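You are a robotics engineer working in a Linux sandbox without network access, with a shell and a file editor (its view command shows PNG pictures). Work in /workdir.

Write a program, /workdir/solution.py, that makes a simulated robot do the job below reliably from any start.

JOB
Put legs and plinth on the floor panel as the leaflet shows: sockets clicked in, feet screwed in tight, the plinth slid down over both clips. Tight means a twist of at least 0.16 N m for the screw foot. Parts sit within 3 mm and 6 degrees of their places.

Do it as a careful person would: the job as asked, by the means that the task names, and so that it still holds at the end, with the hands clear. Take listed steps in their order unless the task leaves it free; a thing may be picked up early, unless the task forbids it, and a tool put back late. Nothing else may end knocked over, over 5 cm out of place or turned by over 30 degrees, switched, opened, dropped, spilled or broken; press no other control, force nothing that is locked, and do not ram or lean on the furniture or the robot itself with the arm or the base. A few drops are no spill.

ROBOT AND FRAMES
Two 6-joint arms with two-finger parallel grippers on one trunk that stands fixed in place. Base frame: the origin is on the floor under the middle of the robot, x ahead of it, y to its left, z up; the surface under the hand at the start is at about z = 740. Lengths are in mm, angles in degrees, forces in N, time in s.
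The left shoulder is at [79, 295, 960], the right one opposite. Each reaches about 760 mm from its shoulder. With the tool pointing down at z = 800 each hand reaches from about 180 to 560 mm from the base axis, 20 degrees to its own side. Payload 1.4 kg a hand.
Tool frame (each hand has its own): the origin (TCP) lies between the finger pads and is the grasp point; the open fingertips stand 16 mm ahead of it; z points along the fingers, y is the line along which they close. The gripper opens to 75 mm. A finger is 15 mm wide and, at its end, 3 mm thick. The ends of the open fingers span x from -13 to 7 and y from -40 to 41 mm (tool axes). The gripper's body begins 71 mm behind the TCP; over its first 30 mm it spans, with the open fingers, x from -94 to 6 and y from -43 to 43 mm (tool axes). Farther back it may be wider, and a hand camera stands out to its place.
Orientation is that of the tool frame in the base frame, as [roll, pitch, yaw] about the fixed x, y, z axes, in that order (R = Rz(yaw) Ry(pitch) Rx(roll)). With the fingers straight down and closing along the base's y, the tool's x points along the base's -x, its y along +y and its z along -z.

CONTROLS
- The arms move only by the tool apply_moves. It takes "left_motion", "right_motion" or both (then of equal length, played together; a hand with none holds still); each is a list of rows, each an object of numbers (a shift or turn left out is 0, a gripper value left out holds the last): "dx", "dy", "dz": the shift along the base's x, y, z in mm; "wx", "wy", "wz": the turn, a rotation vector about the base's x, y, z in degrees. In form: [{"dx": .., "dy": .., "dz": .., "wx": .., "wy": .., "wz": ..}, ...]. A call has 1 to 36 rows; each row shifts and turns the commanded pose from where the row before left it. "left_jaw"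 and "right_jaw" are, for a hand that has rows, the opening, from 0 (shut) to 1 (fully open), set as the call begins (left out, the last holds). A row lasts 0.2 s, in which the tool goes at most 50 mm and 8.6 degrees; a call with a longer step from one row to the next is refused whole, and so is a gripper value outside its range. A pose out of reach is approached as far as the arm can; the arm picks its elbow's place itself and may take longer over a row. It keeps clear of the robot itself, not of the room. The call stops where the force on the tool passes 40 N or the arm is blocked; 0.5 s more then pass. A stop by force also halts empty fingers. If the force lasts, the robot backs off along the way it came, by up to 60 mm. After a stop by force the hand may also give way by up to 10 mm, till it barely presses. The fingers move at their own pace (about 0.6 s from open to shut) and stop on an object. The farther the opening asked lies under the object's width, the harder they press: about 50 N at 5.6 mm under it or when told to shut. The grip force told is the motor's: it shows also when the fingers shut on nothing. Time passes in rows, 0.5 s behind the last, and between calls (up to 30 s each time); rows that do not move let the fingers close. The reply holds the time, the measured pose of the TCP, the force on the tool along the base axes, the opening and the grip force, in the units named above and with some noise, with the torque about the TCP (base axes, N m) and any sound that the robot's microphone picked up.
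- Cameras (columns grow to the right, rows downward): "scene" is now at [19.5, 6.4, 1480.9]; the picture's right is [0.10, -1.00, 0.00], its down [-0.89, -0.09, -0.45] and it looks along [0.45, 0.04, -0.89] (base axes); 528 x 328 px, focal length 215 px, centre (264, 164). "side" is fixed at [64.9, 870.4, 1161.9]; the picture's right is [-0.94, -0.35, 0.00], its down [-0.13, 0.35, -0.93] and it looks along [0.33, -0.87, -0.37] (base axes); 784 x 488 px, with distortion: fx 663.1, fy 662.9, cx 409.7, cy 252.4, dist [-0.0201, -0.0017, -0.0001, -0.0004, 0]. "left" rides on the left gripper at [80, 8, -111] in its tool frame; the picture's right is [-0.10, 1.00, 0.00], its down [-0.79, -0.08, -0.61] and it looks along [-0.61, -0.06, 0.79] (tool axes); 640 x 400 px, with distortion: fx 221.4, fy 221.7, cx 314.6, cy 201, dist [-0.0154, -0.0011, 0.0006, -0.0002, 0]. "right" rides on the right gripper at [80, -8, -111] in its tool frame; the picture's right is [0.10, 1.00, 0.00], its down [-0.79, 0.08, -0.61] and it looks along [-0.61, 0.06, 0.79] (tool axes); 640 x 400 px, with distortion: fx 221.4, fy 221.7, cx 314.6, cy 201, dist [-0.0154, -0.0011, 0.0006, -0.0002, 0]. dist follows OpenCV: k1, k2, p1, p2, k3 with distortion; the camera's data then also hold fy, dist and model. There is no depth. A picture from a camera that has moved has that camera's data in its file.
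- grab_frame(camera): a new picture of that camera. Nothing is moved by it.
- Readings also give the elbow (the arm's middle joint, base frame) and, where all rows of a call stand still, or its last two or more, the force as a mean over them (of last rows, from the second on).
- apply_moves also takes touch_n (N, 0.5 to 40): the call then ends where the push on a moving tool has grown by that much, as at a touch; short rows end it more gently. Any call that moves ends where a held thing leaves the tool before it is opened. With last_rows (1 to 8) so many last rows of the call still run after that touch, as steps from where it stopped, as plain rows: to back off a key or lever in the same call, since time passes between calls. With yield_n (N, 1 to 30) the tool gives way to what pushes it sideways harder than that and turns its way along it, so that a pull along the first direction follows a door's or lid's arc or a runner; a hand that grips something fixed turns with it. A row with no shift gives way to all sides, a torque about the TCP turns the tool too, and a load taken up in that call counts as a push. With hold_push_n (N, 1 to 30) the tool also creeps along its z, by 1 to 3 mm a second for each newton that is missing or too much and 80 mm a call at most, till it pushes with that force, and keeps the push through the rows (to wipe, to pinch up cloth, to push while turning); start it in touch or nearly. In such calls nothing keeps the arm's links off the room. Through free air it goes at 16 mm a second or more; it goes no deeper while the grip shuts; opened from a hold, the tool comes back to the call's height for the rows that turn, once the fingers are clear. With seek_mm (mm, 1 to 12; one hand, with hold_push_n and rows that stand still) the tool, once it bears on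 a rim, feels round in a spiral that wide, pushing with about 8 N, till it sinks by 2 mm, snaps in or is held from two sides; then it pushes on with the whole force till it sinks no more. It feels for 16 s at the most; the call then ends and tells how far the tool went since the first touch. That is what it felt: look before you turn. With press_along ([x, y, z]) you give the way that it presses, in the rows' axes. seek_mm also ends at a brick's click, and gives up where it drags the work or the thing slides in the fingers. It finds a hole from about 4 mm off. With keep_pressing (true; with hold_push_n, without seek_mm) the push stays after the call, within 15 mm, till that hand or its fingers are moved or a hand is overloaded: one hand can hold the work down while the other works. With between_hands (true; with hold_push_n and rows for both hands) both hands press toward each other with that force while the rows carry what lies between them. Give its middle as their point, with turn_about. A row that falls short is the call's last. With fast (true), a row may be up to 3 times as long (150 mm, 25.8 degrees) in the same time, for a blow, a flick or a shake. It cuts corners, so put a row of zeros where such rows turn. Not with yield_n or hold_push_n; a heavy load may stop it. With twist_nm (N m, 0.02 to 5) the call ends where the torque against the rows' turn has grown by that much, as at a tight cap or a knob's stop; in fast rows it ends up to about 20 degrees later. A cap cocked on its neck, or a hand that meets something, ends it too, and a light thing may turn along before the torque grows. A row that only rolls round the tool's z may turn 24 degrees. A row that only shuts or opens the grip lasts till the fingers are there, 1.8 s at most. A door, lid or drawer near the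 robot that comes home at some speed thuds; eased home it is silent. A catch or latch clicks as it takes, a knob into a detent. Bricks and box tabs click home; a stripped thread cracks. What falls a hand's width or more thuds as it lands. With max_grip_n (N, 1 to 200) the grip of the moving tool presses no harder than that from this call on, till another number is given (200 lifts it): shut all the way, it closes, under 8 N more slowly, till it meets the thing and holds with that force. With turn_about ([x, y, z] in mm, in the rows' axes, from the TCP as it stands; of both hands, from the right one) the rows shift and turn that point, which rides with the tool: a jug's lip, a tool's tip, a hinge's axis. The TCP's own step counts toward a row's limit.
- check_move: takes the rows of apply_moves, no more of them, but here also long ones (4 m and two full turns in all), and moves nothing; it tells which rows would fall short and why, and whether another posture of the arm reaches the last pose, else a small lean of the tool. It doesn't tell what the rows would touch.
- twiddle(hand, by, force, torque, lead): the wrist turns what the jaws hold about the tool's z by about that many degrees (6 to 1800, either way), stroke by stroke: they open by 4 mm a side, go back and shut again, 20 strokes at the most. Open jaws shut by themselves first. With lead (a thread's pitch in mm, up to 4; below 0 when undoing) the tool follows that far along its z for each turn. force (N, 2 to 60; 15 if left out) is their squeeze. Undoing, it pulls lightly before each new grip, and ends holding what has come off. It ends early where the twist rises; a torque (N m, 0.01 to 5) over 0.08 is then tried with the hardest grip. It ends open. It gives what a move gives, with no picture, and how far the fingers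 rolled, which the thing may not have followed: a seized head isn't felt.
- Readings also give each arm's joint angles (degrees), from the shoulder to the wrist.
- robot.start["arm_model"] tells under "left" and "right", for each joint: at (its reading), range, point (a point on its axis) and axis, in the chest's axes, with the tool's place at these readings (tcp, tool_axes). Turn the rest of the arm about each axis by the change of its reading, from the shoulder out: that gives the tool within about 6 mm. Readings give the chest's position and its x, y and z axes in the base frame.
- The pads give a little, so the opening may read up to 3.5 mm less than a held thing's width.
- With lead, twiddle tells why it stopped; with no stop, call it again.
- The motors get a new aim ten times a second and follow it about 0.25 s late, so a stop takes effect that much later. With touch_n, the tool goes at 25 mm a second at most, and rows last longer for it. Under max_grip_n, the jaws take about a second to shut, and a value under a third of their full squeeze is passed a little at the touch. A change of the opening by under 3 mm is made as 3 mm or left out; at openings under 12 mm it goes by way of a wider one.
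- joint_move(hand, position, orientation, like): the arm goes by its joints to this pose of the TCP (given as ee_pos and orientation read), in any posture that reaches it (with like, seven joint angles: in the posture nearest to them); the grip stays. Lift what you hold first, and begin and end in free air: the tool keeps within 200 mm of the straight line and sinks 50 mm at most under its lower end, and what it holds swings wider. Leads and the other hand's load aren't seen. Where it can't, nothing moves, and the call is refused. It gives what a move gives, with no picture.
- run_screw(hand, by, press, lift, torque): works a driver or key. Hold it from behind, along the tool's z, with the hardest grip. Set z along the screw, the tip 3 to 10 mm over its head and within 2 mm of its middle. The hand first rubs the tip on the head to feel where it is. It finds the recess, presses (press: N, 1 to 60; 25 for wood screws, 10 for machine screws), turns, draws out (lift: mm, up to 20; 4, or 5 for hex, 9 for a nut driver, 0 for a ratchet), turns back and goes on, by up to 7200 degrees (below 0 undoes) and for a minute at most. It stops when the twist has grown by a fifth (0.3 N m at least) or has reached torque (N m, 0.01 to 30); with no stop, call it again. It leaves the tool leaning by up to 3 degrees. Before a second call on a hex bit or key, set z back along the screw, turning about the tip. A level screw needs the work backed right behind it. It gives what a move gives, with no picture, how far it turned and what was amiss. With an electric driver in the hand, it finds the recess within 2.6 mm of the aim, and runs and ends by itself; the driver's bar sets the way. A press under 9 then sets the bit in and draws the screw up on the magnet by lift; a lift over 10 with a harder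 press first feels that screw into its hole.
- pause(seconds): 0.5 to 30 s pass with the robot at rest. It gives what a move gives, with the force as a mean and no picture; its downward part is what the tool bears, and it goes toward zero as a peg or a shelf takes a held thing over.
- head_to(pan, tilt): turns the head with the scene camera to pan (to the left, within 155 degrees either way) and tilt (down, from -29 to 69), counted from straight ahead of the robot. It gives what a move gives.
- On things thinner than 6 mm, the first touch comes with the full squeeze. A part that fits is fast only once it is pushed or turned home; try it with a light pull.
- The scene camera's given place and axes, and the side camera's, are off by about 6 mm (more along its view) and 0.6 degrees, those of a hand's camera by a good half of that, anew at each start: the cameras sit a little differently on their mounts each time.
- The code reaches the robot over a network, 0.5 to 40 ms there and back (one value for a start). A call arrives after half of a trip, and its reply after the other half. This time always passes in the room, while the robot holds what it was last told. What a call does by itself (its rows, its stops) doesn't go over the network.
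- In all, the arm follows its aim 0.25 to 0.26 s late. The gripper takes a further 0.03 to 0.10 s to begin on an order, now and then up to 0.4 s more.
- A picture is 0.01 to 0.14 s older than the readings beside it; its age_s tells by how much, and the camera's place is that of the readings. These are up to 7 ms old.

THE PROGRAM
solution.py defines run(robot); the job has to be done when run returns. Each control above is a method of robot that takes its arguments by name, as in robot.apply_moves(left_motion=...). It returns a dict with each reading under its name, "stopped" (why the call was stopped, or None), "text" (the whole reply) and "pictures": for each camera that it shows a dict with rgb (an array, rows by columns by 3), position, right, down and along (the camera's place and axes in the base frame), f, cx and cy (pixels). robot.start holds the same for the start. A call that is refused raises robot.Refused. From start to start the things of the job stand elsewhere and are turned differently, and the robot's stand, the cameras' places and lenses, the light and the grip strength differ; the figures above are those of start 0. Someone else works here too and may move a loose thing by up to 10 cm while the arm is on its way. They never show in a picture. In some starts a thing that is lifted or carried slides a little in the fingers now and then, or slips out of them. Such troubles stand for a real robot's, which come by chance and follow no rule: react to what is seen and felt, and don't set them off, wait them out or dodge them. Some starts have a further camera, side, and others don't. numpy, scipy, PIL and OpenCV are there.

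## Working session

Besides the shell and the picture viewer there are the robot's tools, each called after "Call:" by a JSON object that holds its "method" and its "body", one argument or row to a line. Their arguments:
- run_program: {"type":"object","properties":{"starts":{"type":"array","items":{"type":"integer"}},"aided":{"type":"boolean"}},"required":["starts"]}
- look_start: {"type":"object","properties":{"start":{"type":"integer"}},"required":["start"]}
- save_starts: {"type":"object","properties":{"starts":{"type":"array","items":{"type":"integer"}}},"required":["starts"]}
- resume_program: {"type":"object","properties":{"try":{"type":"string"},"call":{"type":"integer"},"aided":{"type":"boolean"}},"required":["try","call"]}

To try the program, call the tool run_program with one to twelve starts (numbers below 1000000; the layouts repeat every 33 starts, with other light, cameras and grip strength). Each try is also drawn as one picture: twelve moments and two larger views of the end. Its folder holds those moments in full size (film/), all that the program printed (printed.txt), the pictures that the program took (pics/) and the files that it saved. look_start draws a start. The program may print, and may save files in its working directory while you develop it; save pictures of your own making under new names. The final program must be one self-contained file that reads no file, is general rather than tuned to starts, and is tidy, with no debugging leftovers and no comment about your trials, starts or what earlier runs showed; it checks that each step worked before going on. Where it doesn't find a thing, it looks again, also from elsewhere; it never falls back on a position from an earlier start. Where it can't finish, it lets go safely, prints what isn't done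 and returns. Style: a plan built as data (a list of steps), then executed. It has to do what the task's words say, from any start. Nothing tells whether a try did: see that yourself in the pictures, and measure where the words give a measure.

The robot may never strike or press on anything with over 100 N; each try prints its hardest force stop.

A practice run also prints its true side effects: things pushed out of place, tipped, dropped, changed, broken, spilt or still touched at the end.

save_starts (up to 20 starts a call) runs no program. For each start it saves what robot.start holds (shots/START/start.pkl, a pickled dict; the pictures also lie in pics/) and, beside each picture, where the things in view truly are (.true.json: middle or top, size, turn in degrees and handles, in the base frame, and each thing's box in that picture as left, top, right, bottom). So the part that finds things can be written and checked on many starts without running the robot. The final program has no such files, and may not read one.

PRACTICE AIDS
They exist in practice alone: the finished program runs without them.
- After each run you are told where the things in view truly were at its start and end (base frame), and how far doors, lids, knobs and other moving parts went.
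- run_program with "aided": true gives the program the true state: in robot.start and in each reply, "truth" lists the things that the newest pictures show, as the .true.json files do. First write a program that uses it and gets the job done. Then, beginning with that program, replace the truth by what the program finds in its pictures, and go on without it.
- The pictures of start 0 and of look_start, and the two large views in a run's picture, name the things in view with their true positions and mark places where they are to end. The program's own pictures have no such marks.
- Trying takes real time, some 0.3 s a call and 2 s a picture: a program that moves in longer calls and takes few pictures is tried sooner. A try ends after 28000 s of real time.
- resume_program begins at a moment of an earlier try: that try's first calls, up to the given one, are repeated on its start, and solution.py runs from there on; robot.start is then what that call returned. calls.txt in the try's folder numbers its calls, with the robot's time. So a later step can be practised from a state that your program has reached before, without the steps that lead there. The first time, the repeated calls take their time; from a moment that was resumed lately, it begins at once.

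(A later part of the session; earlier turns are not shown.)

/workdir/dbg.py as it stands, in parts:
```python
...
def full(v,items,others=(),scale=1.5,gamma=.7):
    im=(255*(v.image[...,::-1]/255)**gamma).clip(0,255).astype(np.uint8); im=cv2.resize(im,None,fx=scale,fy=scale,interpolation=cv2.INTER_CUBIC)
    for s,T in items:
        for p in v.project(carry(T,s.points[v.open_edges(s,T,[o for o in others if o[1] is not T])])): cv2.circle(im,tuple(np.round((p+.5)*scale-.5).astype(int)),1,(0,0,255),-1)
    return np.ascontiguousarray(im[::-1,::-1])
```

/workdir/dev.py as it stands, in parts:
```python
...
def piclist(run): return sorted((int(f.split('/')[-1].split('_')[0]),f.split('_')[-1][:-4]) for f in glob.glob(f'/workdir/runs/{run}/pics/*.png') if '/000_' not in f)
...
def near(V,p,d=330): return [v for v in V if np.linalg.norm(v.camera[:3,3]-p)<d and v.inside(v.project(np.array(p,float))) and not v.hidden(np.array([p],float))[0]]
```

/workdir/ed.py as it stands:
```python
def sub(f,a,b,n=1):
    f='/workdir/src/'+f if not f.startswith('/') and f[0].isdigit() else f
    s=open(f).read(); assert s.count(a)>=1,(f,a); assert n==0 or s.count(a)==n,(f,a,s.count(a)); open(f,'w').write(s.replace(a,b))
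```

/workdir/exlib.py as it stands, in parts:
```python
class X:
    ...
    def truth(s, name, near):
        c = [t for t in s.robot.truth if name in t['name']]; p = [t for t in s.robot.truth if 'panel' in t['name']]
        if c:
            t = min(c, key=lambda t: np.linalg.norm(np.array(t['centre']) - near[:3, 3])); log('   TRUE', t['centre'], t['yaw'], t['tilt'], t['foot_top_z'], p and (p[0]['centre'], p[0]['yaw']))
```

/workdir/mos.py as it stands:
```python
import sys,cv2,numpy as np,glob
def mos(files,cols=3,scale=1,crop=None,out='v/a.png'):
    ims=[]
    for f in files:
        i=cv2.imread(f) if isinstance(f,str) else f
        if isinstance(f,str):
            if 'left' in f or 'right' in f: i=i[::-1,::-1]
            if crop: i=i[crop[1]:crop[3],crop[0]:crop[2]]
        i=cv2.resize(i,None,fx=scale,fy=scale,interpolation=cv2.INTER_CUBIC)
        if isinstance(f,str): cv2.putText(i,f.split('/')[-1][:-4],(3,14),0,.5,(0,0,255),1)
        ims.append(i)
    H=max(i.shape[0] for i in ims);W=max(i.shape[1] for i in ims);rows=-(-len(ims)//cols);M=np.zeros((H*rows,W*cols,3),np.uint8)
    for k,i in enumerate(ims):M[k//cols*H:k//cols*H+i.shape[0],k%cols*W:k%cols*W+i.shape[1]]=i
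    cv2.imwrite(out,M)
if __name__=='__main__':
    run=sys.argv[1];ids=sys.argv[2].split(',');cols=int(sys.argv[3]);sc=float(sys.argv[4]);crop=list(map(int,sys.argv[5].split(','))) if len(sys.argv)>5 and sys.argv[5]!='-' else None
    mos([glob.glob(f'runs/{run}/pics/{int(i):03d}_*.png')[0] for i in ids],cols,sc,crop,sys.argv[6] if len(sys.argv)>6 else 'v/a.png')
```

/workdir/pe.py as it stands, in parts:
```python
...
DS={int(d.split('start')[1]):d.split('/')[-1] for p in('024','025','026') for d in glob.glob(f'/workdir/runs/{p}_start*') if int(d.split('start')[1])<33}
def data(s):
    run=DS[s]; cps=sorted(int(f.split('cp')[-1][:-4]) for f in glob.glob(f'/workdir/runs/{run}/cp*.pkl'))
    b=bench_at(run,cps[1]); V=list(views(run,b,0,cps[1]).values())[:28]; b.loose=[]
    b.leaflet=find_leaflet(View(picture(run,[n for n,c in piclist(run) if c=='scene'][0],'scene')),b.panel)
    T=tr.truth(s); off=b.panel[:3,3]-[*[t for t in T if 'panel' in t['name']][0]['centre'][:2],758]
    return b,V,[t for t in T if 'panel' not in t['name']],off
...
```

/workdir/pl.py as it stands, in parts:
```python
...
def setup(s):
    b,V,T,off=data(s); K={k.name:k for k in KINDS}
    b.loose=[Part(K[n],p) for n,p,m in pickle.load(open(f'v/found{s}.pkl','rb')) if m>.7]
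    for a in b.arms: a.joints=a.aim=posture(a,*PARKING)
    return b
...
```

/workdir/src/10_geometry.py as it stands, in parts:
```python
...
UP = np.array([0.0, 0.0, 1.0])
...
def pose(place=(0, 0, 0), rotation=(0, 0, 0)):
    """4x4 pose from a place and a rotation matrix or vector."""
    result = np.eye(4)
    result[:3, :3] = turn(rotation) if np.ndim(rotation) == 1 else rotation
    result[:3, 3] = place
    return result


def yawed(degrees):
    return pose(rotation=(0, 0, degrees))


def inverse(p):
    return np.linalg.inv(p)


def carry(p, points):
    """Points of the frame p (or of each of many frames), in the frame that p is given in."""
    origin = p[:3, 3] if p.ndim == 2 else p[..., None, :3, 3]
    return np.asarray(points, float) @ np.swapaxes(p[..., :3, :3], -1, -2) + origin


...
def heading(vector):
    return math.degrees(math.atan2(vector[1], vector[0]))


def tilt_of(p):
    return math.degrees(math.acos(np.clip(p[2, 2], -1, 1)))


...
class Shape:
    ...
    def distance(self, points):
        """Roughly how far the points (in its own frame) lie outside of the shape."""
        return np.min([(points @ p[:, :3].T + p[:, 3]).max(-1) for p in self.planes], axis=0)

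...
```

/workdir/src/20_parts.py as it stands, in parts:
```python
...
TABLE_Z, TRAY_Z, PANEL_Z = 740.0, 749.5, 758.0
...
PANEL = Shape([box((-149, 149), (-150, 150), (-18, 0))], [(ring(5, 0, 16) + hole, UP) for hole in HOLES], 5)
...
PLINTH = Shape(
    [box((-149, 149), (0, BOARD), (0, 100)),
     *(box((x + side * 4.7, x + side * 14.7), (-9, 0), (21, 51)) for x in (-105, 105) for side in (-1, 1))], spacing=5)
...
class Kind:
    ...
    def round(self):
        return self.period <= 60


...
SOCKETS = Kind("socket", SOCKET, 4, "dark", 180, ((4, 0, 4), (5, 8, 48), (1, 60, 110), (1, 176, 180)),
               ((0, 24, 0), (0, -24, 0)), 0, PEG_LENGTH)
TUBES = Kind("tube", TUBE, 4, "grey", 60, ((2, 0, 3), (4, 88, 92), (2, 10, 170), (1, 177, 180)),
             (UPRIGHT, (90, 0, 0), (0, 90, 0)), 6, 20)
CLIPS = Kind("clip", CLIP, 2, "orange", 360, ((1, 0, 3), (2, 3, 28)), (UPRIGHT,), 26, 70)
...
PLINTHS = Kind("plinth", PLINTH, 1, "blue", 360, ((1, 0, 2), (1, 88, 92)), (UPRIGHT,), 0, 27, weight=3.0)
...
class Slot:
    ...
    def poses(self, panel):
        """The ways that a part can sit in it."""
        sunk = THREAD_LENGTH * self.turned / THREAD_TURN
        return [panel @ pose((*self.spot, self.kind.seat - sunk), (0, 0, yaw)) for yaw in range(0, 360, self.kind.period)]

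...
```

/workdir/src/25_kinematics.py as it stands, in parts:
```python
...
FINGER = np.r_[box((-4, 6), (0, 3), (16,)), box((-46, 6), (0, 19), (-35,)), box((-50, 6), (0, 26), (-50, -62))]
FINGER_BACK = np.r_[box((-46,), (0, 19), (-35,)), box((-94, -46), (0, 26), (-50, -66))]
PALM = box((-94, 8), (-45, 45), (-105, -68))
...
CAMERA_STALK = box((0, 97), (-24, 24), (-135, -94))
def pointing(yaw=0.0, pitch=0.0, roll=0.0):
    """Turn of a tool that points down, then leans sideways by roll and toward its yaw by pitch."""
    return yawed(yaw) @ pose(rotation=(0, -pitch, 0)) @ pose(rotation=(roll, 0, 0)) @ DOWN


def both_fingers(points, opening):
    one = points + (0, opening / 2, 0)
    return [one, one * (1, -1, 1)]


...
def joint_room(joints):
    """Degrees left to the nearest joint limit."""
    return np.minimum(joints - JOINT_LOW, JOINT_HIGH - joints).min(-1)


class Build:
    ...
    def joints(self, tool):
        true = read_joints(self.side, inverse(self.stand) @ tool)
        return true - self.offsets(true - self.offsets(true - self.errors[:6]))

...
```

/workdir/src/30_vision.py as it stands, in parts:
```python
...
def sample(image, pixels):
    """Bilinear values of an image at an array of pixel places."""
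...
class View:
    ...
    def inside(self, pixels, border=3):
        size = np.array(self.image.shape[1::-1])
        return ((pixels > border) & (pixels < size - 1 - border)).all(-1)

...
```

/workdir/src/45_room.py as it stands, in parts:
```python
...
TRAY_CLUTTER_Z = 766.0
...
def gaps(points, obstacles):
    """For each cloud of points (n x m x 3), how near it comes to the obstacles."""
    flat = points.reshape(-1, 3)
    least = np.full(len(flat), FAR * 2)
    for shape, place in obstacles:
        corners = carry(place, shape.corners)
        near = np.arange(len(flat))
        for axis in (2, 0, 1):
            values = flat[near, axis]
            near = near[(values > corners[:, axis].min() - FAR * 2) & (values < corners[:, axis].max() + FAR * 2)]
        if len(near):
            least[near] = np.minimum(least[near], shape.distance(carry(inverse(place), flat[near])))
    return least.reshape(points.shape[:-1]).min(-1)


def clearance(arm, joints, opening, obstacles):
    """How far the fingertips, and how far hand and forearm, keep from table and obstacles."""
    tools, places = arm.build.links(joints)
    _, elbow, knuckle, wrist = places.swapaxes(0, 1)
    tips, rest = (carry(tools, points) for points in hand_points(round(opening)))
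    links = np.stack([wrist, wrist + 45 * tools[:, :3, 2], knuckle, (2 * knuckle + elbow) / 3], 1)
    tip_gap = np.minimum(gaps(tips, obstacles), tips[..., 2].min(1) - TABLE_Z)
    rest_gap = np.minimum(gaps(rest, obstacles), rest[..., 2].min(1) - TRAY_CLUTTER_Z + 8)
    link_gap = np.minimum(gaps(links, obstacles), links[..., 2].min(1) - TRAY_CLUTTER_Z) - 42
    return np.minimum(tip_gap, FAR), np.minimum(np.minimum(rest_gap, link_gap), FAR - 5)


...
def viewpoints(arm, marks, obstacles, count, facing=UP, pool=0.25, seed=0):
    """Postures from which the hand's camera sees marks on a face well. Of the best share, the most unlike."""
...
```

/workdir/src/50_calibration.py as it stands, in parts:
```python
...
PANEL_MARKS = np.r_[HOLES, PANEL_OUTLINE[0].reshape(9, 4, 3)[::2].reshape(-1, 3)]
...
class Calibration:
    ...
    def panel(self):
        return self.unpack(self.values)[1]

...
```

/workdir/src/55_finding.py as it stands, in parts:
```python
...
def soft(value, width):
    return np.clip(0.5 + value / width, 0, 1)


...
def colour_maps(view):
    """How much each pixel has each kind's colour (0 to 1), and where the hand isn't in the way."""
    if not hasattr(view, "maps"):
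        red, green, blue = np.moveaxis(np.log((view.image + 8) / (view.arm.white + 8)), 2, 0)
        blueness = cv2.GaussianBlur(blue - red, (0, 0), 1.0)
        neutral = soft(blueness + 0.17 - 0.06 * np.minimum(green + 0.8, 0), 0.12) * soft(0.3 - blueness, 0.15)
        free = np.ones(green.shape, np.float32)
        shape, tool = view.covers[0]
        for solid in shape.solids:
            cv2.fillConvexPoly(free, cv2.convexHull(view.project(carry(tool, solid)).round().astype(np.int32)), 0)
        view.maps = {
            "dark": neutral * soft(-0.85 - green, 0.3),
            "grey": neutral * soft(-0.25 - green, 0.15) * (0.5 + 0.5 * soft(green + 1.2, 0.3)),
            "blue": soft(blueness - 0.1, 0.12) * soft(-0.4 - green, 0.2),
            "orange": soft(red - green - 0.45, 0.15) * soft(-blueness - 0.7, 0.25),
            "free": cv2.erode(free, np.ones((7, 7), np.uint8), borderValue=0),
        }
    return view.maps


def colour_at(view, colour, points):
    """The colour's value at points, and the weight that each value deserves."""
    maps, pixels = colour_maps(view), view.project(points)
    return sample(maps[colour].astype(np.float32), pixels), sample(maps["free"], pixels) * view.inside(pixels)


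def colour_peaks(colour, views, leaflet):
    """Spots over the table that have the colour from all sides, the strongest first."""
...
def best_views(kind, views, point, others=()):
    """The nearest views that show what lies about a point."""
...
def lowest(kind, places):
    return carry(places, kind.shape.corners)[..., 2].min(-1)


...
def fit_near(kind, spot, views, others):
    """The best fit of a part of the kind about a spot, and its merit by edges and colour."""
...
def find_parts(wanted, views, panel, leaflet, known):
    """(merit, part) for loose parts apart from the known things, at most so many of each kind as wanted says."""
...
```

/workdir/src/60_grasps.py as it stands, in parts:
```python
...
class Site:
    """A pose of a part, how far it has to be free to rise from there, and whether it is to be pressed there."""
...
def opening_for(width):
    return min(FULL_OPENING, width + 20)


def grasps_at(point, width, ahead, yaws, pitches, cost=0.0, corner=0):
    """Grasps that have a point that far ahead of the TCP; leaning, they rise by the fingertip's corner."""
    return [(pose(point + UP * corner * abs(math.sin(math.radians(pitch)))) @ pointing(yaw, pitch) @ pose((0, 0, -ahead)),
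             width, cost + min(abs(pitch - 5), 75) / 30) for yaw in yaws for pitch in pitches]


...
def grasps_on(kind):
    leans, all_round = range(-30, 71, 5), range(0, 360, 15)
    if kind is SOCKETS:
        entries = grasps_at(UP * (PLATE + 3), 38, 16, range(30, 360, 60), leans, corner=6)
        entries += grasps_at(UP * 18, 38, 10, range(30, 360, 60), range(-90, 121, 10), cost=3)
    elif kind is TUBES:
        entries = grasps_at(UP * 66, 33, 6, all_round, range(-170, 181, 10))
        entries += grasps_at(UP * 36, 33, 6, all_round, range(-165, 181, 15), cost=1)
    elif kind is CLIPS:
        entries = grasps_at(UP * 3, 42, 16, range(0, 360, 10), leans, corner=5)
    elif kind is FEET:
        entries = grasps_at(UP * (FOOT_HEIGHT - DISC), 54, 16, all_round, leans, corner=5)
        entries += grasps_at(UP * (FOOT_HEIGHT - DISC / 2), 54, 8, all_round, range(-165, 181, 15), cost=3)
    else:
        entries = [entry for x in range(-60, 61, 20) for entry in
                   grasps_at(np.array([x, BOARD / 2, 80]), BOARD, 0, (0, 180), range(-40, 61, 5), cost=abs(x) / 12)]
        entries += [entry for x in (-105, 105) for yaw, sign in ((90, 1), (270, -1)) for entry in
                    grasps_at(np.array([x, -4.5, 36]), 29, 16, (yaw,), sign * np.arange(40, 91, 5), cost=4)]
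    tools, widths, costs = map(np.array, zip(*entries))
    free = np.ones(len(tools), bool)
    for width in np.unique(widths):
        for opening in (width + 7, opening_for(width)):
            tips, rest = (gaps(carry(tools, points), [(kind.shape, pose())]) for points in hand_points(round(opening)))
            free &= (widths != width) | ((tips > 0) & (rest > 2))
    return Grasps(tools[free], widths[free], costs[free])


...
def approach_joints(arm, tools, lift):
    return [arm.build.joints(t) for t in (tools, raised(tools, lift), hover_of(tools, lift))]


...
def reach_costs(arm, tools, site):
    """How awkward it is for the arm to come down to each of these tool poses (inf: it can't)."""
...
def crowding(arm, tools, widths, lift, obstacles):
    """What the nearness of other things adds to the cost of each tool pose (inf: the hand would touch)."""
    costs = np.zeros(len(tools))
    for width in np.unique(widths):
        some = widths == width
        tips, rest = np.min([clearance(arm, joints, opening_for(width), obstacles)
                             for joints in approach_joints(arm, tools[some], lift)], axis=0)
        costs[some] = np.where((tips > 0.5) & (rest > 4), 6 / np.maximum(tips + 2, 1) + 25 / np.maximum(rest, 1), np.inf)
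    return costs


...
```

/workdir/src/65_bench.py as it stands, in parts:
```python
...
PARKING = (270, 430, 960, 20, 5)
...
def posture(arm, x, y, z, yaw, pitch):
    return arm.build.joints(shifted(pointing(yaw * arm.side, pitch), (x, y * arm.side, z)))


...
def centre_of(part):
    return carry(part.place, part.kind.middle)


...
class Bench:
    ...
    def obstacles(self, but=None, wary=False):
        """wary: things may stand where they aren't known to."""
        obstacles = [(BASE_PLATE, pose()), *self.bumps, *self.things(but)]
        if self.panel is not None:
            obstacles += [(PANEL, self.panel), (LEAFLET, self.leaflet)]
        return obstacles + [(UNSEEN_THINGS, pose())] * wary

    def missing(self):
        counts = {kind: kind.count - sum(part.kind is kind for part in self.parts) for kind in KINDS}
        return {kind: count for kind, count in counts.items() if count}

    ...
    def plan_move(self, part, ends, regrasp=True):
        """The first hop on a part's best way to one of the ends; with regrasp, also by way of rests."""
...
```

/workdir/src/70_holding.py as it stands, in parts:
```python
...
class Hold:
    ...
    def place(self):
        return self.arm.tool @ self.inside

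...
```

```bash
cd /workdir; cat dbg.py dev.py tr.py | head -120; cat > mem.py <<'E'
from pe import *
import resource
def rss(): return resource.getrusage(0).ru_maxrss//1024
print('base',rss()); b,V,T,off=data(4); print('data',rss())
colour_peaks('dark',V,b.leaflet); print('peaks',rss())
t=time.time(); found=find_parts(b.missing(),V,b.panel,b.leaflet,[]); print('find',rss(),time.time()-t)
b.loose=[p for m,p in found]
for a in b.arms: a.joints=a.aim=posture(a,*PARKING)
for sl in (b.slots[0],b.slots[4],b.slots[8],b.slots[10]):
    b.plan_move([p for p in b.loose if p.kind is sl.kind][0],[Site(p) for p in sl.poses(b.panel)]); print('plan',rss())
viewpoints(b.arms[0],carry(b.panel,PANEL_MARKS),b.obstacles(),3); print('viewp',rss())
E
python3 mem.py
```

```text
import sys,os,glob,pickle,json
sys.path.insert(0,'/workdir')
import dev
from dev import *
import types
sys.modules.setdefault('solution',S)
class U(pickle.Unpickler):
    def persistent_load(s,n): return None if n=='robot' else getattr(S,n)
    def find_class(s,m,n): return getattr(S,n) if hasattr(S,n) and not m.startswith('numpy') else super().find_class(m,n)
def rundir(start,run='*'): return sorted(glob.glob(f'/workdir/runs/{run}_start{start}'))[-1].split('/')[-1]
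def bench_at(run,n):
    cps=sorted(int(f.split('cp')[-1][:-4]) for f in glob.glob(f'/workdir/runs/{run}/cp*.pkl'))
    c=[k for k in cps if k<=n][-1]; return U(open(f'/workdir/runs/{run}/cp{c}.pkl','rb')).load()
def views(run,bench,lo=0,hi=10**9):
    st=pickle.load(open(f'/workdir/runs/{run}/views.pkl','rb')); N=[n for n,c in piclist(run) if c in('left','right')]
    N=N[len(N)-len(st['views']):]; V={}
    for (h,n,q,o),k in zip(st['views'],N):
        if lo<=n<=hi:
            v=View(picture(run,k,h)); v.joints,v.opening,v.arm,v.n,v.k=q,o,bench.arms[h=='right'],n,k; V[n]=v.arm.place_camera(v)
    return V
def full(v,items,others=(),scale=1.5,gamma=.7):
    im=(255*(v.image[...,::-1]/255)**gamma).clip(0,255).astype(np.uint8); im=cv2.resize(im,None,fx=scale,fy=scale,interpolation=cv2.INTER_CUBIC)
    for s,T in items:
        for p in v.project(carry(T,s.points[v.open_edges(s,T,[o for o in others if o[1] is not T])])): cv2.circle(im,tuple(np.round((p+.5)*scale-.5).astype(int)),1,(0,0,255),-1)
    return np.ascontiguousarray(im[::-1,::-1])
import glob,pickle,sys,json,time,warnings
def load(upto='99'):
    g={'__name__':'sol'};import types;m=types.ModuleType('sol');sys.modules['sol']=m
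    for f in sorted(glob.glob('/workdir/src/*.py')):
        if f.split('/')[-1][:2]<=upto: exec(compile(open(f).read(),f,'exec'),m.__dict__)
    return m
S=load();globals().update({k:v for k,v in S.__dict__.items() if not k.startswith('__')})
import numpy as np,cv2
np.set_printoptions(precision=2,suppress=True,linewidth=170)
from mos import mos
def draw(v,items,scale=3,pad=25,others=(),gamma=.7,size=None):
    uv=np.concatenate([v.project(carry(T,s.points[v.open_edges(s,T,others)])) for s,T in items])
    if len(uv)==0: return np.zeros((50,50,3),np.uint8)
    a=np.maximum(uv.min(0)-pad,0).astype(int);b=(uv.max(0)+pad).astype(int)
    im=(255*(v.image[a[1]:b[1],a[0]:b[0],::-1]/255)**gamma).clip(0,255).astype(np.uint8)
    if size: scale=size/max(im.shape[:2])
    im=cv2.resize(im,None,fx=scale,fy=scale,interpolation=cv2.INTER_CUBIC)
    for p in ((uv-a+.5)*scale-.5): cv2.circle(im,(int(round(p[0])),int(round(p[1]))),1 if scale>2 else 0,(0,0,255),-1)
    return np.ascontiguousarray(im[::-1,::-1]) if v.image.shape[1]==640 else im
def picture(run,n,cam):
    d=json.load(open(f'/workdir/runs/{run}/pics/{n:03d}_{cam}.json'));d['rgb']=cv2.imread(f'/workdir/runs/{run}/pics/{n:03d}_{cam}.png')[...,::-1];return d
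def load_run(run):
    import tr
    st=pickle.load(open(f'/workdir/runs/{run}/state.pkl','rb'))
    arms=[Arm.__new__(Arm),Arm.__new__(Arm)]
    for k,(a,n,s) in enumerate(zip(arms,('left','right'),(1,-1))):
        a.name,a.side=n,s;a.build=Build(s,st['mounts'][k],np.resize(np.r_[np.split(st['values'][:-3],2)[k],0,0,0,0],21))
    V=[]
    N=[n for n,c in piclist(run) if c in('left','right')]
    if len(N)>len(st['views']): N=N[-len(st['views']):] if st['views'] else []
    for (h,_,q,o),n in zip(st['views'],N):
        v=View(picture(run,n,h));v.joints,v.opening,v.arm,v.n=q,o,arms[h=='right'],n;V.append(v.arm.place_camera(v))
    return arms,st,V
def piclist(run): return sorted((int(f.split('/')[-1].split('_')[0]),f.split('_')[-1][:-4]) for f in glob.glob(f'/workdir/runs/{run}/pics/*.png') if '/000_' not in f)
def more_views(run,arms,opening=75):
    V=[]
    for n,c in piclist(run):
        if c in('left','right'):
            a=arms[c=='right'];v=View(picture(run,n,c));v.joints=read_joints(a.side,v.stated@inverse(a.build.stated_mount));v.opening,v.arm,v.n=opening,a,n;V.append(a.place_camera(v))
    return V
def near(V,p,d=330): return [v for v in V if np.linalg.norm(v.camera[:3,3]-p)<d and v.inside(v.project(np.array(p,float))) and not v.hidden(np.array([p],float))[0]]
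import json,pickle
def truth(s):
    th={}
    for c in ['scene','left','right','side']:
        try: t=json.load(open(f'/workdir/shots/{s}/pics/000_{c}.true.json'))['things']
        except: continue
        for x in t: th[(x['name'],tuple(x['centre']))]=x
    return [th[k] for k in sorted(th)]
def start(s): return pickle.load(open(f'/workdir/shots/{s}/start.pkl','rb'))
base 95
data 455
peaks 455
find 455 40.20597720146179
plan 455
plan 578
plan 578
plan 578
viewp 578
```

```bash
cd /workdir; cat > e1.py <<'E'
from ed import sub
sub('55_finding.py','''        view.maps = {
            "dark": neutral * soft(-0.85 - green, 0.3),''','''        maps = {
            "dark": neutral * soft(-0.85 - green, 0.3),''')
sub('55_finding.py','''borderValue=0),
        }
    return view.maps''','''borderValue=0),
        }
        view.maps = {name: (255 * values).astype(np.uint8) for name, values in maps.items()}
    return view.maps''')
sub('55_finding.py','''"""How much each pixel has each kind's colour (0 to 1), and''','''"""How much each pixel has each kind's colour (0 to 255), and''')
sub('55_finding.py','''    return sample(maps[colour].astype(np.float32), pixels), sample(maps["free"], pixels) * view.inside(pixels)''',
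'''    return sample(maps[colour], pixels) / 255, sample(maps["free"], pixels) / 255 * view.inside(pixels)''')
sub('45_room.py','''        if len(near):
            least[near] = np.minimum(least[near], shape.distance(carry(inverse(place), flat[near])))''','''        for first in range(0, len(near), 5000):
            some = near[first:first + 5000]
            least[some] = np.minimum(least[some], shape.distance(carry(inverse(place), flat[some])))''')
E
python3 e1.py; cat > d1.py <<'E'
from pl import *
for s,kind,pos in [(7,CLIPS,(630,-142)),(6,CLIPS,(723,-228)),(9,CLIPS,(763,-172)),(9,CLIPS,(672,-268)),(10,CLIPS,(723,-165)),(17,CLIPS,(710,-194)),(10,SOCKETS,(681,354)),(20,TUBES,(715,293)),(30,TUBES,(704,288))]:
    b=setup(s); p=min([p for p in b.loose if p.kind is kind],key=lambda p:np.linalg.norm(centre_of(p)[:2]-pos))
    g=grasps_on(kind); tools=p.place@g.tools
    print(s,kind.name,centre_of(p).round(),round(tilt_of(p.place)),'lowest',lowest(kind,p.place).round(),'leaflet',b.leaflet[:2,3],round(heading(b.leaflet[:,0])),'panel',b.panel[:2,3].round())
    for a in b.arms:
        c=reach_costs(a,tools,Site(p.place)); ok=np.isfinite(c)
        if not ok.any(): print('   ',a.name,'no reach'); continue
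        cl=np.min([clearance(a,j,opening_for(g.widths[0]),b.obstacles(p)) for j in approach_joints(a,tools[ok],35)],axis=0)
        cl0=np.min([clearance(a,j,opening_for(g.widths[0]),[]) for j in approach_joints(a,tools[ok],35)],axis=0)
        k=np.argmax(np.minimum(cl[0]-.5,cl[1]-4))
        print('   ',a.name,'reach',ok.sum(),'pitches',np.degrees(np.arccos(-tools[ok][:,2,2])).round().min(),'best clear',cl[:,k].round(1),'free',cl0[:,k].round(1),'nfree',((cl[0]>.5)&(cl[1]>4)).sum(), 'tilt',round(180-tilt_of(tools[ok][k])))
E
python3 d1.py
```

```text
7 clip [ 630. -142.  744.] 1 lowest 737.0 leaflet [746.01   9.65] 15 panel [412.  46.]
    left reach 11 pitches 59.0 best clear [ -0.7 -41.1] free [ -0.7 -41.1] nfree 0 tilt 59
    right reach 113 pitches 24.0 best clear [ 0.1 13.5] free [ 0.1 17.7] nfree 0 tilt 24
6 clip [ 723. -228.  744.] 6 lowest 735.0 leaflet [851.69 -56.4 ] 12 panel [502.   4.]
    left no reach
    right reach 48 pitches 39.0 best clear [0.2 7.3] free [0.2 9.7] nfree 0 tilt 39
9 clip [ 763. -172.  747.] 7 lowest 738.0 leaflet [839.78 165.  ] 12 panel [514.  49.]
    left no reach
    right reach 3 pitches 59.0 best clear [  1.7 -36.6] free [  1.7 -36.6] nfree 0 tilt 59
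9 clip [ 672. -268.  755.] 22 lowest 739.0 leaflet [839.78 165.  ] 12 panel [514.  49.]
    left no reach
    right reach 5 pitches 44.0 best clear [5.8 0.8] free [5.8 3.8] nfree 0 tilt 45
10 clip [ 723. -165.  747.] 1 lowest 739.0 leaflet [838.37  -2.42] -9 panel [536.  50.]
    left no reach
    right reach 8 pitches 49.0 best clear [  1.7 -12.8] free [  1.7 -12.8] nfree 0 tilt 49
17 clip [ 710. -194.  748.] 5 lowest 739.0 leaflet [804.    26.34] 9 panel [462.  46.]
    left no reach
    right reach 18 pitches 45.0 best clear [ 2.6 -3.1] free [ 2.6 -3.1] nfree 0 tilt 46
10 socket [681. 354. 759.] 24 lowest 740.0 leaflet [838.37  -2.42] -9 panel [536.  50.]
    left reach 13 pitches 35.0 best clear [13.4  1.5] free [13.4 24.4] nfree 0 tilt 35
    right no reach
20 tube [715. 293. 757.] 90 lowest 740.0 leaflet [832.27 108.85] -6 panel [442.  49.]
    left reach 63 pitches 45.0 best clear [4.3 0.5] free [4.3 0.5] nfree 0 tilt 45
    right no reach
30 tube [704. 288. 756.] 90 lowest 740.0 leaflet [824.13 -15.79] -6 panel [458.  52.]
    left reach 64 pitches 44.0 best clear [-3.6  1.7] free [-3.6  1.7] nfree 0 tilt 44
    right no reach
```

```bash
cd /workdir; cat mos.py; cat > d2.py <<'E'
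from pe import *
ims=[]
for s in (6,9,10,17,20,30):
    run=DS[s]; n=[n for n,c in piclist(run) if c=='scene'][0]
    im=cv2.imread(f'/workdir/runs/{run}/pics/{n:03d}_scene.png')[20:230,90:440]
    im=cv2.resize(im,None,fx=2,fy=2,interpolation=cv2.INTER_CUBIC); cv2.putText(im,str(s),(5,25),0,1,(0,0,255),2); ims.append(im)
cv2.imwrite('v/a.png',np.vstack([np.hstack(ims[i:i+2]) for i in (0,2,4)]))
E
python3 d2.py
```

```text
import sys,cv2,numpy as np,glob
def mos(files,cols=3,scale=1,crop=None,out='v/a.png'):
    ims=[]
    for f in files:
        i=cv2.imread(f) if isinstance(f,str) else f
        if isinstance(f,str):
            if 'left' in f or 'right' in f: i=i[::-1,::-1]
            if crop: i=i[crop[1]:crop[3],crop[0]:crop[2]]
        i=cv2.resize(i,None,fx=scale,fy=scale,interpolation=cv2.INTER_CUBIC)
        if isinstance(f,str): cv2.putText(i,f.split('/')[-1][:-4],(3,14),0,.5,(0,0,255),1)
        ims.append(i)
    H=max(i.shape[0] for i in ims);W=max(i.shape[1] for i in ims);rows=-(-len(ims)//cols);M=np.zeros((H*rows,W*cols,3),np.uint8)
    for k,i in enumerate(ims):M[k//cols*H:k//cols*H+i.shape[0],k%cols*W:k%cols*W+i.shape[1]]=i
    cv2.imwrite(out,M)
if __name__=='__main__':
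    run=sys.argv[1];ids=sys.argv[2].split(',');cols=int(sys.argv[3]);sc=float(sys.argv[4]);crop=list(map(int,sys.argv[5].split(','))) if len(sys.argv)>5 and sys.argv[5]!='-' else None
    mos([glob.glob(f'runs/{run}/pics/{int(i):03d}_*.png')[0] for i in ids],cols,sc,crop,sys.argv[6] if len(sys.argv)>6 else 'v/a.png')
```

View /workdir/v/a.png

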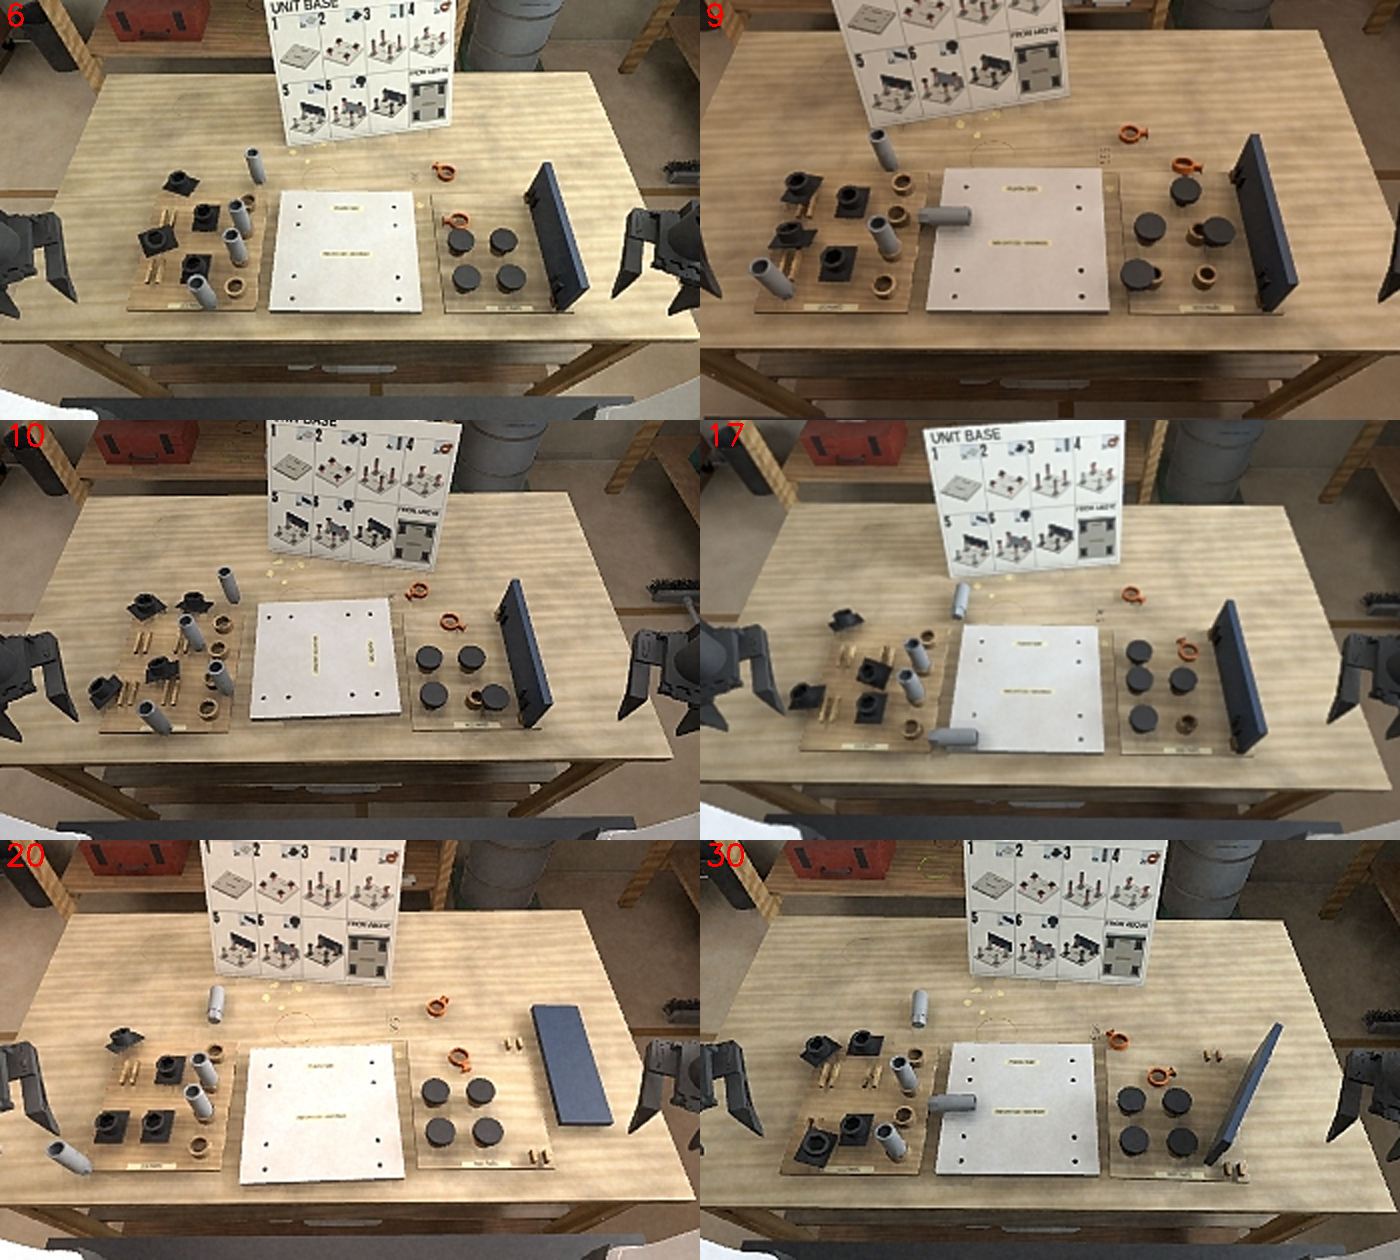

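```bash
cd /workdir; cat > d1.py <<'E'
from pl import *
b=setup(10); a=b.arms[1]; print(a.build.errors.round(1))
for spin in (0,90,-90):
  for p in (30,35,40,45,50,55,58):
    best=None
    for r in range(560,800,2):
        az=11.5; tip=np.array([60+r*np.cos(np.radians(az)),-300+r*np.sin(np.radians(az)),746])
        tool=pose(tip)@pointing(az,p)@yawed(spin)@pose((0,0,-16))
        j=a.build.joints(tool)
        if joint_room(j)>4: best=r,j
        if joint_room(j)>0.5: b1=r
    r,j=best
    t=a.build.tool(j)
    print(spin,p,r,b1,j.round(),'low z', [carry(t,x)[:,2].min().round() for x in (PALM,CAMERA_STALK,FINGER_BACK,*both_fingers(FINGER,0))])
for s in (6,9,10,17):
  for t in tr.truth(s):
    if 'clip' in t['name']: print(s,t['centre'],t['yaw'],t['tilt'])
for s in range(33):
    print(s,[(t['name'][-6:],int(np.hypot(t['centre'][0]-60,abs(t['centre'][1])-300)),round(t['tilt'])) for t in tr.truth(s) if np.hypot(t['centre'][0]-60,abs(t['centre'][1])-300)>610 and t['name'][-4:] in ('clip','tube','cket','foot')],end='; ')
E
python3 d1.py
```

```text
[ 0.9  0.7 -0.6 -1.4  1.7 -0.2  2.  -1.6  0.   0.2 -0.1  0.   0.  -1.  -4.8  2.8  3.3 -0.  -0.  -0.2  0.1]
0 30 618 618 [10. 82. 25. 45. 88. -0.] low z [np.float64(815.0), np.float64(793.0), np.float64(813.0), np.float64(743.0), np.float64(743.0)]
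0 35 640 640 [10. 84. 23. 40. 88.  0.] low z [np.float64(810.0), np.float64(780.0), np.float64(814.0), np.float64(743.0), np.float64(743.0)]
0 40 660 660 [10. 84. 24. 33. 88.  0.] low z [np.float64(805.0), np.float64(768.0), np.float64(815.0), np.float64(742.0), np.float64(742.0)]
0 45 678 680 [10. 84. 26. 25. 88.  0.] low z [np.float64(800.0), np.float64(755.0), np.float64(815.0), np.float64(742.0), np.float64(742.0)]
0 50 696 698 [10. 86. 25. 19. 88.  0.] low z [np.float64(794.0), np.float64(742.0), np.float64(814.0), np.float64(741.0), np.float64(741.0)]
0 55 712 714 [10. 88. 25. 13. 88.  0.] low z [np.float64(788.0), np.float64(730.0), np.float64(813.0), np.float64(741.0), np.float64(741.0)]
0 58 720 722 [10. 89. 26.  8. 88.  0.] low z [np.float64(784.0), np.float64(722.0), np.float64(812.0), np.float64(741.0), np.float64(741.0)]
90 30 654 656 [ 6. 83. 26. 42. 86. 86.] low z [np.float64(796.0), np.float64(829.0), np.float64(790.0), np.float64(746.0), np.float64(744.0)]
90 35 674 674 [ 6. 86. 23. 37. 85. 86.] low z [np.float64(789.0), np.float64(822.0), np.float64(788.0), np.float64(746.0), np.float64(744.0)]
90 40 690 692 [ 6. 86. 26. 29. 85. 87.] low z [np.float64(781.0), np.float64(815.0), np.float64(785.0), np.float64(746.0), np.float64(744.0)]
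90 45 706 708 [ 6. 88. 26. 22. 85. 87.] low z [np.float64(774.0), np.float64(807.0), np.float64(782.0), np.float64(746.0), np.float64(744.0)]
90 50 720 722 [ 6. 90. 25. 16. 85. 87.] low z [np.float64(766.0), np.float64(798.0), np.float64(779.0), np.float64(746.0), np.float64(744.0)]
90 55 732 732 [ 6. 93. 24.  9. 84. 88.] low z [np.float64(757.0), np.float64(789.0), np.float64(775.0), np.float64(746.0), np.float64(744.0)]
90 58 738 738 [ 6. 94. 23.  5. 84. 88.] low z [np.float64(752.0), np.float64(784.0), np.float64(773.0), np.float64(746.0), np.float64(743.0)]
-90 30 656 656 [ 15.  85.  23.  43.  90. -86.] low z [np.float64(796.0), np.float64(829.0), np.float64(781.0), np.float64(744.0), np.float64(746.0)]
-90 35 674 674 [ 15.  85.  25.  36.  90. -86.] low z [np.float64(789.0), np.float64(822.0), np.float64(777.0), np.float64(744.0), np.float64(746.0)]
-90 40 692 692 [ 15.  88.  23.  30.  91. -87.] low z [np.float64(781.0), np.float64(815.0), np.float64(773.0), np.float64(744.0), np.float64(746.0)]
-90 45 708 708 [ 15.  90.  22.  24.  91. -87.] low z [np.float64(774.0), np.float64(807.0), np.float64(769.0), np.float64(744.0), np.float64(746.0)]
-90 50 720 722 [ 15.  90.  26.  15.  91. -87.] low z [np.float64(766.0), np.float64(798.0), np.float64(764.0), np.float64(744.0), np.float64(746.0)]
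-90 55 732 734 [ 15.  92.  25.   9.  91. -87.] low z [np.float64(757.0), np.float64(789.0), np.float64(760.0), np.float64(744.0), np.float64(746.0)]
-90 58 738 738 [ 15.  94.  25.   5.  92. -87.] low z [np.float64(752.0), np.float64(784.0), np.float64(757.0), np.float64(743.0), np.float64(746.0)]
6 [567.0, -237.0, 756.0] 179.0 0
6 [722.0, -230.0, 747.0] 134.0 0
9 [670.0, -266.0, 753.0] -17.0 17
9 [760.0, -170.0, 747.0] 6.0 0
10 [619.0, -243.0, 756.0] -31.0 0
10 [723.0, -172.0, 747.0] -145.0 0
17 [550.0, -289.0, 756.0] 110.0 0
17 [711.0, -190.0, 747.0] -36.0 0
0 []; 1 []; 2 []; 3 []; 4 []; 5 []; 6 [('socket', 624, 0), ('g tube', 646, 0), ('h clip', 665, 0)]; 7 []; 8 []; 9 [('g tube', 614, 0), ('h clip', 610, 17), ('h clip', 711, 0)]; 10 [('socket', 631, 11), ('socket', 625, 23), ('g tube', 649, 0), ('h clip', 675, 0)]; 11 []; 12 []; 13 []; 14 []; 15 []; 16 []; 17 [('g tube', 623, 90), ('h clip', 660, 0)]; 18 []; 19 []; 20 [('g tube', 647, 90), ('h clip', 653, 0)]; 21 []; 22 []; 23 [('h clip', 622, 0)]; 24 []; 25 []; 26 []; 27 []; 28 []; 29 []; 30 [('g tube', 645, 90)]; 31 []; 32 []; 
```

```bash
cd /workdir; cat > e1.py <<'E'
from ed import sub
sub('45_room.py','''    tip_gap = np.minimum(gaps(tips, obstacles), tips[..., 2].min(1) - TABLE_Z)
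    rest_gap = np.minimum(gaps(rest, obstacles), rest[..., 2].min(1) - TRAY_CLUTTER_Z + 8)
''','''    tip_gap = np.minimum(gaps(tips, obstacles), tips[..., 2].min(1) - TABLE_Z + 2)
    over_tray = rest[..., 2].min(1) - TRAY_Z
    rest_gap = np.minimum(gaps(rest, obstacles), np.maximum(over_tray - 8.5, over_tray / 3))
''')
sub('60_grasps.py','''(tips > 0.5) & (rest > 4), 6''','''(tips > 0.5) & (rest > 1), 6''')
sub('60_grasps.py','''        entries += grasps_at(UP * 36, 33, 6, all_round, range(-165, 181, 15), cost=1)
''','''        entries += grasps_at(UP * 36, 33, 6, all_round, range(-165, 181, 15), cost=1)
        entries += grasps_at(UP * 82, 33, 11, all_round, range(40, 71, 5), cost=3)
        entries += grasps_at(UP * 26, 33, 11, all_round, range(110, 141, 5), cost=3)
''')
sub('60_grasps.py','''        entries = grasps_at(UP * 3, 42, 16, range(0, 360, 10), leans, corner=5)
''','''        leans = [*range(-30, 40, 5), *range(40, 53, 2), 55, 60, 65]
        entries = grasps_at(UP * 3, 42, 16, range(0, 360, 10), leans, corner=5)
        entries += grasps_at(np.array([0, 8, 3]), 58, 16, (0, 180), leans, cost=3, corner=5)
''')
E
python3 e1.py; python3 d1.py >/dev/null; python3 pl.py 6 7 9 10 17 20 30; cat > d2.py <<'E'
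from pe import *
ims=[]
for s in (8,28,15):
    b,V,T,off=data(s); t=[t for t in T if 'plinth' in t['name'] and 'clip' not in t['name']][0]
    sp=colour_peaks('blue',V,b.leaflet); print(s,t['centre'],t['yaw'],sp[:4])
    for spot in sp[:3]:
        pl,m=fit_near(PLINTHS,spot,V,[(PANEL,b.panel)]); print('  ',carry(pl,PLINTHS.middle).round(),round(heading(pl[:,0])),round(m,2))
    vs=best_views(PLINTHS,V,sp[0],[(PANEL,b.panel)])
    pl,m=fit_near(PLINTHS,sp[0],V,[(PANEL,b.panel)])
    ims+=[full(v,[(PLINTH,pl)],scale=.8) for v in vs[:6]]
mos(ims,3)
E
python3 d2.py
```

```text
6 x420 (19s) s:l10(lag135) draw:r3 s:l4(lag50) s:l18>r6 s:l21>l7 t:l4 t:l6 t:l4 t:l8 c:r20>l8 c:r15 p:r9 f:r7[l20,140] f:r4[r20,150] f:r4[l0,200] f:r3[r0,200]
7 x412 (16s) s:l5(lag99) s:l4(lag57) s:l14(lag165) s:l8(lag99) t:l3 t:l6 t:l4 t:l5 c:r15 c:r10 p:r18 f:l6[l20,150] f:r4[r30,140] f:r4[l0,200] f:r3[r0,200]
9 x420 (15s) s:l9(lag120) draw:r4 s:l6(lag72) s:l15(lag178) aside:l8 s:l10(lag115) t:l3 t:l5 t:l7 t:r13 c:r18 
     FAIL clip 2: no way was found to bring a clip to its place [([763.0, -172.0, 747.0], 7)]
     p:r12 f:l6[l20,160] f:r4[r30,130] f:r6[l0,200] f:r5[r0,200]
10 x420 (13s) s:l5(lag83) draw:l3 s:l9(lag94) s:l20(lag185) s:l42>r12 t:l5 t:l3 t:l5 t:l8 c:r9 
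     FAIL clip 2: no way was found to bring a clip to its place [([723.0, -165.0, 747.0], 1)]
     p:r3 f:r5[r40,120] f:r4[r0,200] f:r8[l20,150] f:r5[l0,200]
17 x420 (22s) s:l5(lag99) draw:r4 aside:l7 s:l4(lag59) s:l13(lag163) s:l15(lag129) t:l3 t:l6 t:r11 t:l27>l7 c:r20>l6 c:r32>r8 p:r12 f:l6[l20,160] f:r5[r30,130] f:r5[l0,200] f:r4[r0,200]
20 x442 (17s) s:l4(lag54) s:l6(lag104) s:l7(lag107) s:l23>r10 t:l4 t:l6 t:l3 t:l31>l11 c:r17 c:r15 
     FAIL the plinth: no way was found to bring a plinth to its place [([550.0, -461.0, 750.0], 90)]
     f:l6[l20,130] f:r5[r30,120] f:r5[l0,200] f:r3[r0,200]
30 x420 (19s) s:l6(lag101) draw:r4 s:l3(lag48) s:l16(lag170) aside:l7 s:l9(lag109) t:l3 t:l5 t:r12 t:l29>l9 c:r13 c:r7 p:r15 f:l6[l20,160] f:r4[r30,140] f:r5[l0,200] f:r3[r0,200]
8 [438.0, -328.0, 799.0] -12.0 [array([ 327., -318.,  803.]), array([ 467., -346.,  831.]), array([ 502., -353.,  831.])]
   [ 396. -326.  798.] -12 0.6
   [ 474. -343.  798.] -12 0.6
   [ 474. -343.  798.] -12 0.6
28 [365.0, -405.0, 799.0] 165.0 [array([ 271., -374.,  831.]), array([ 369., -402.,  831.]), array([ 404., -409.,  831.])]
   [ 333. -393.  799.] -15 0.71
   [ 404. -411.  799.] -14 0.69
   [ 410. -403.  799.] 166 0.63
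15 [482.0, -440.0, 799.0] 157.0 [array([ 418., -409.,  831.])]
   [ 452. -421.  800.] -23 0.6
```

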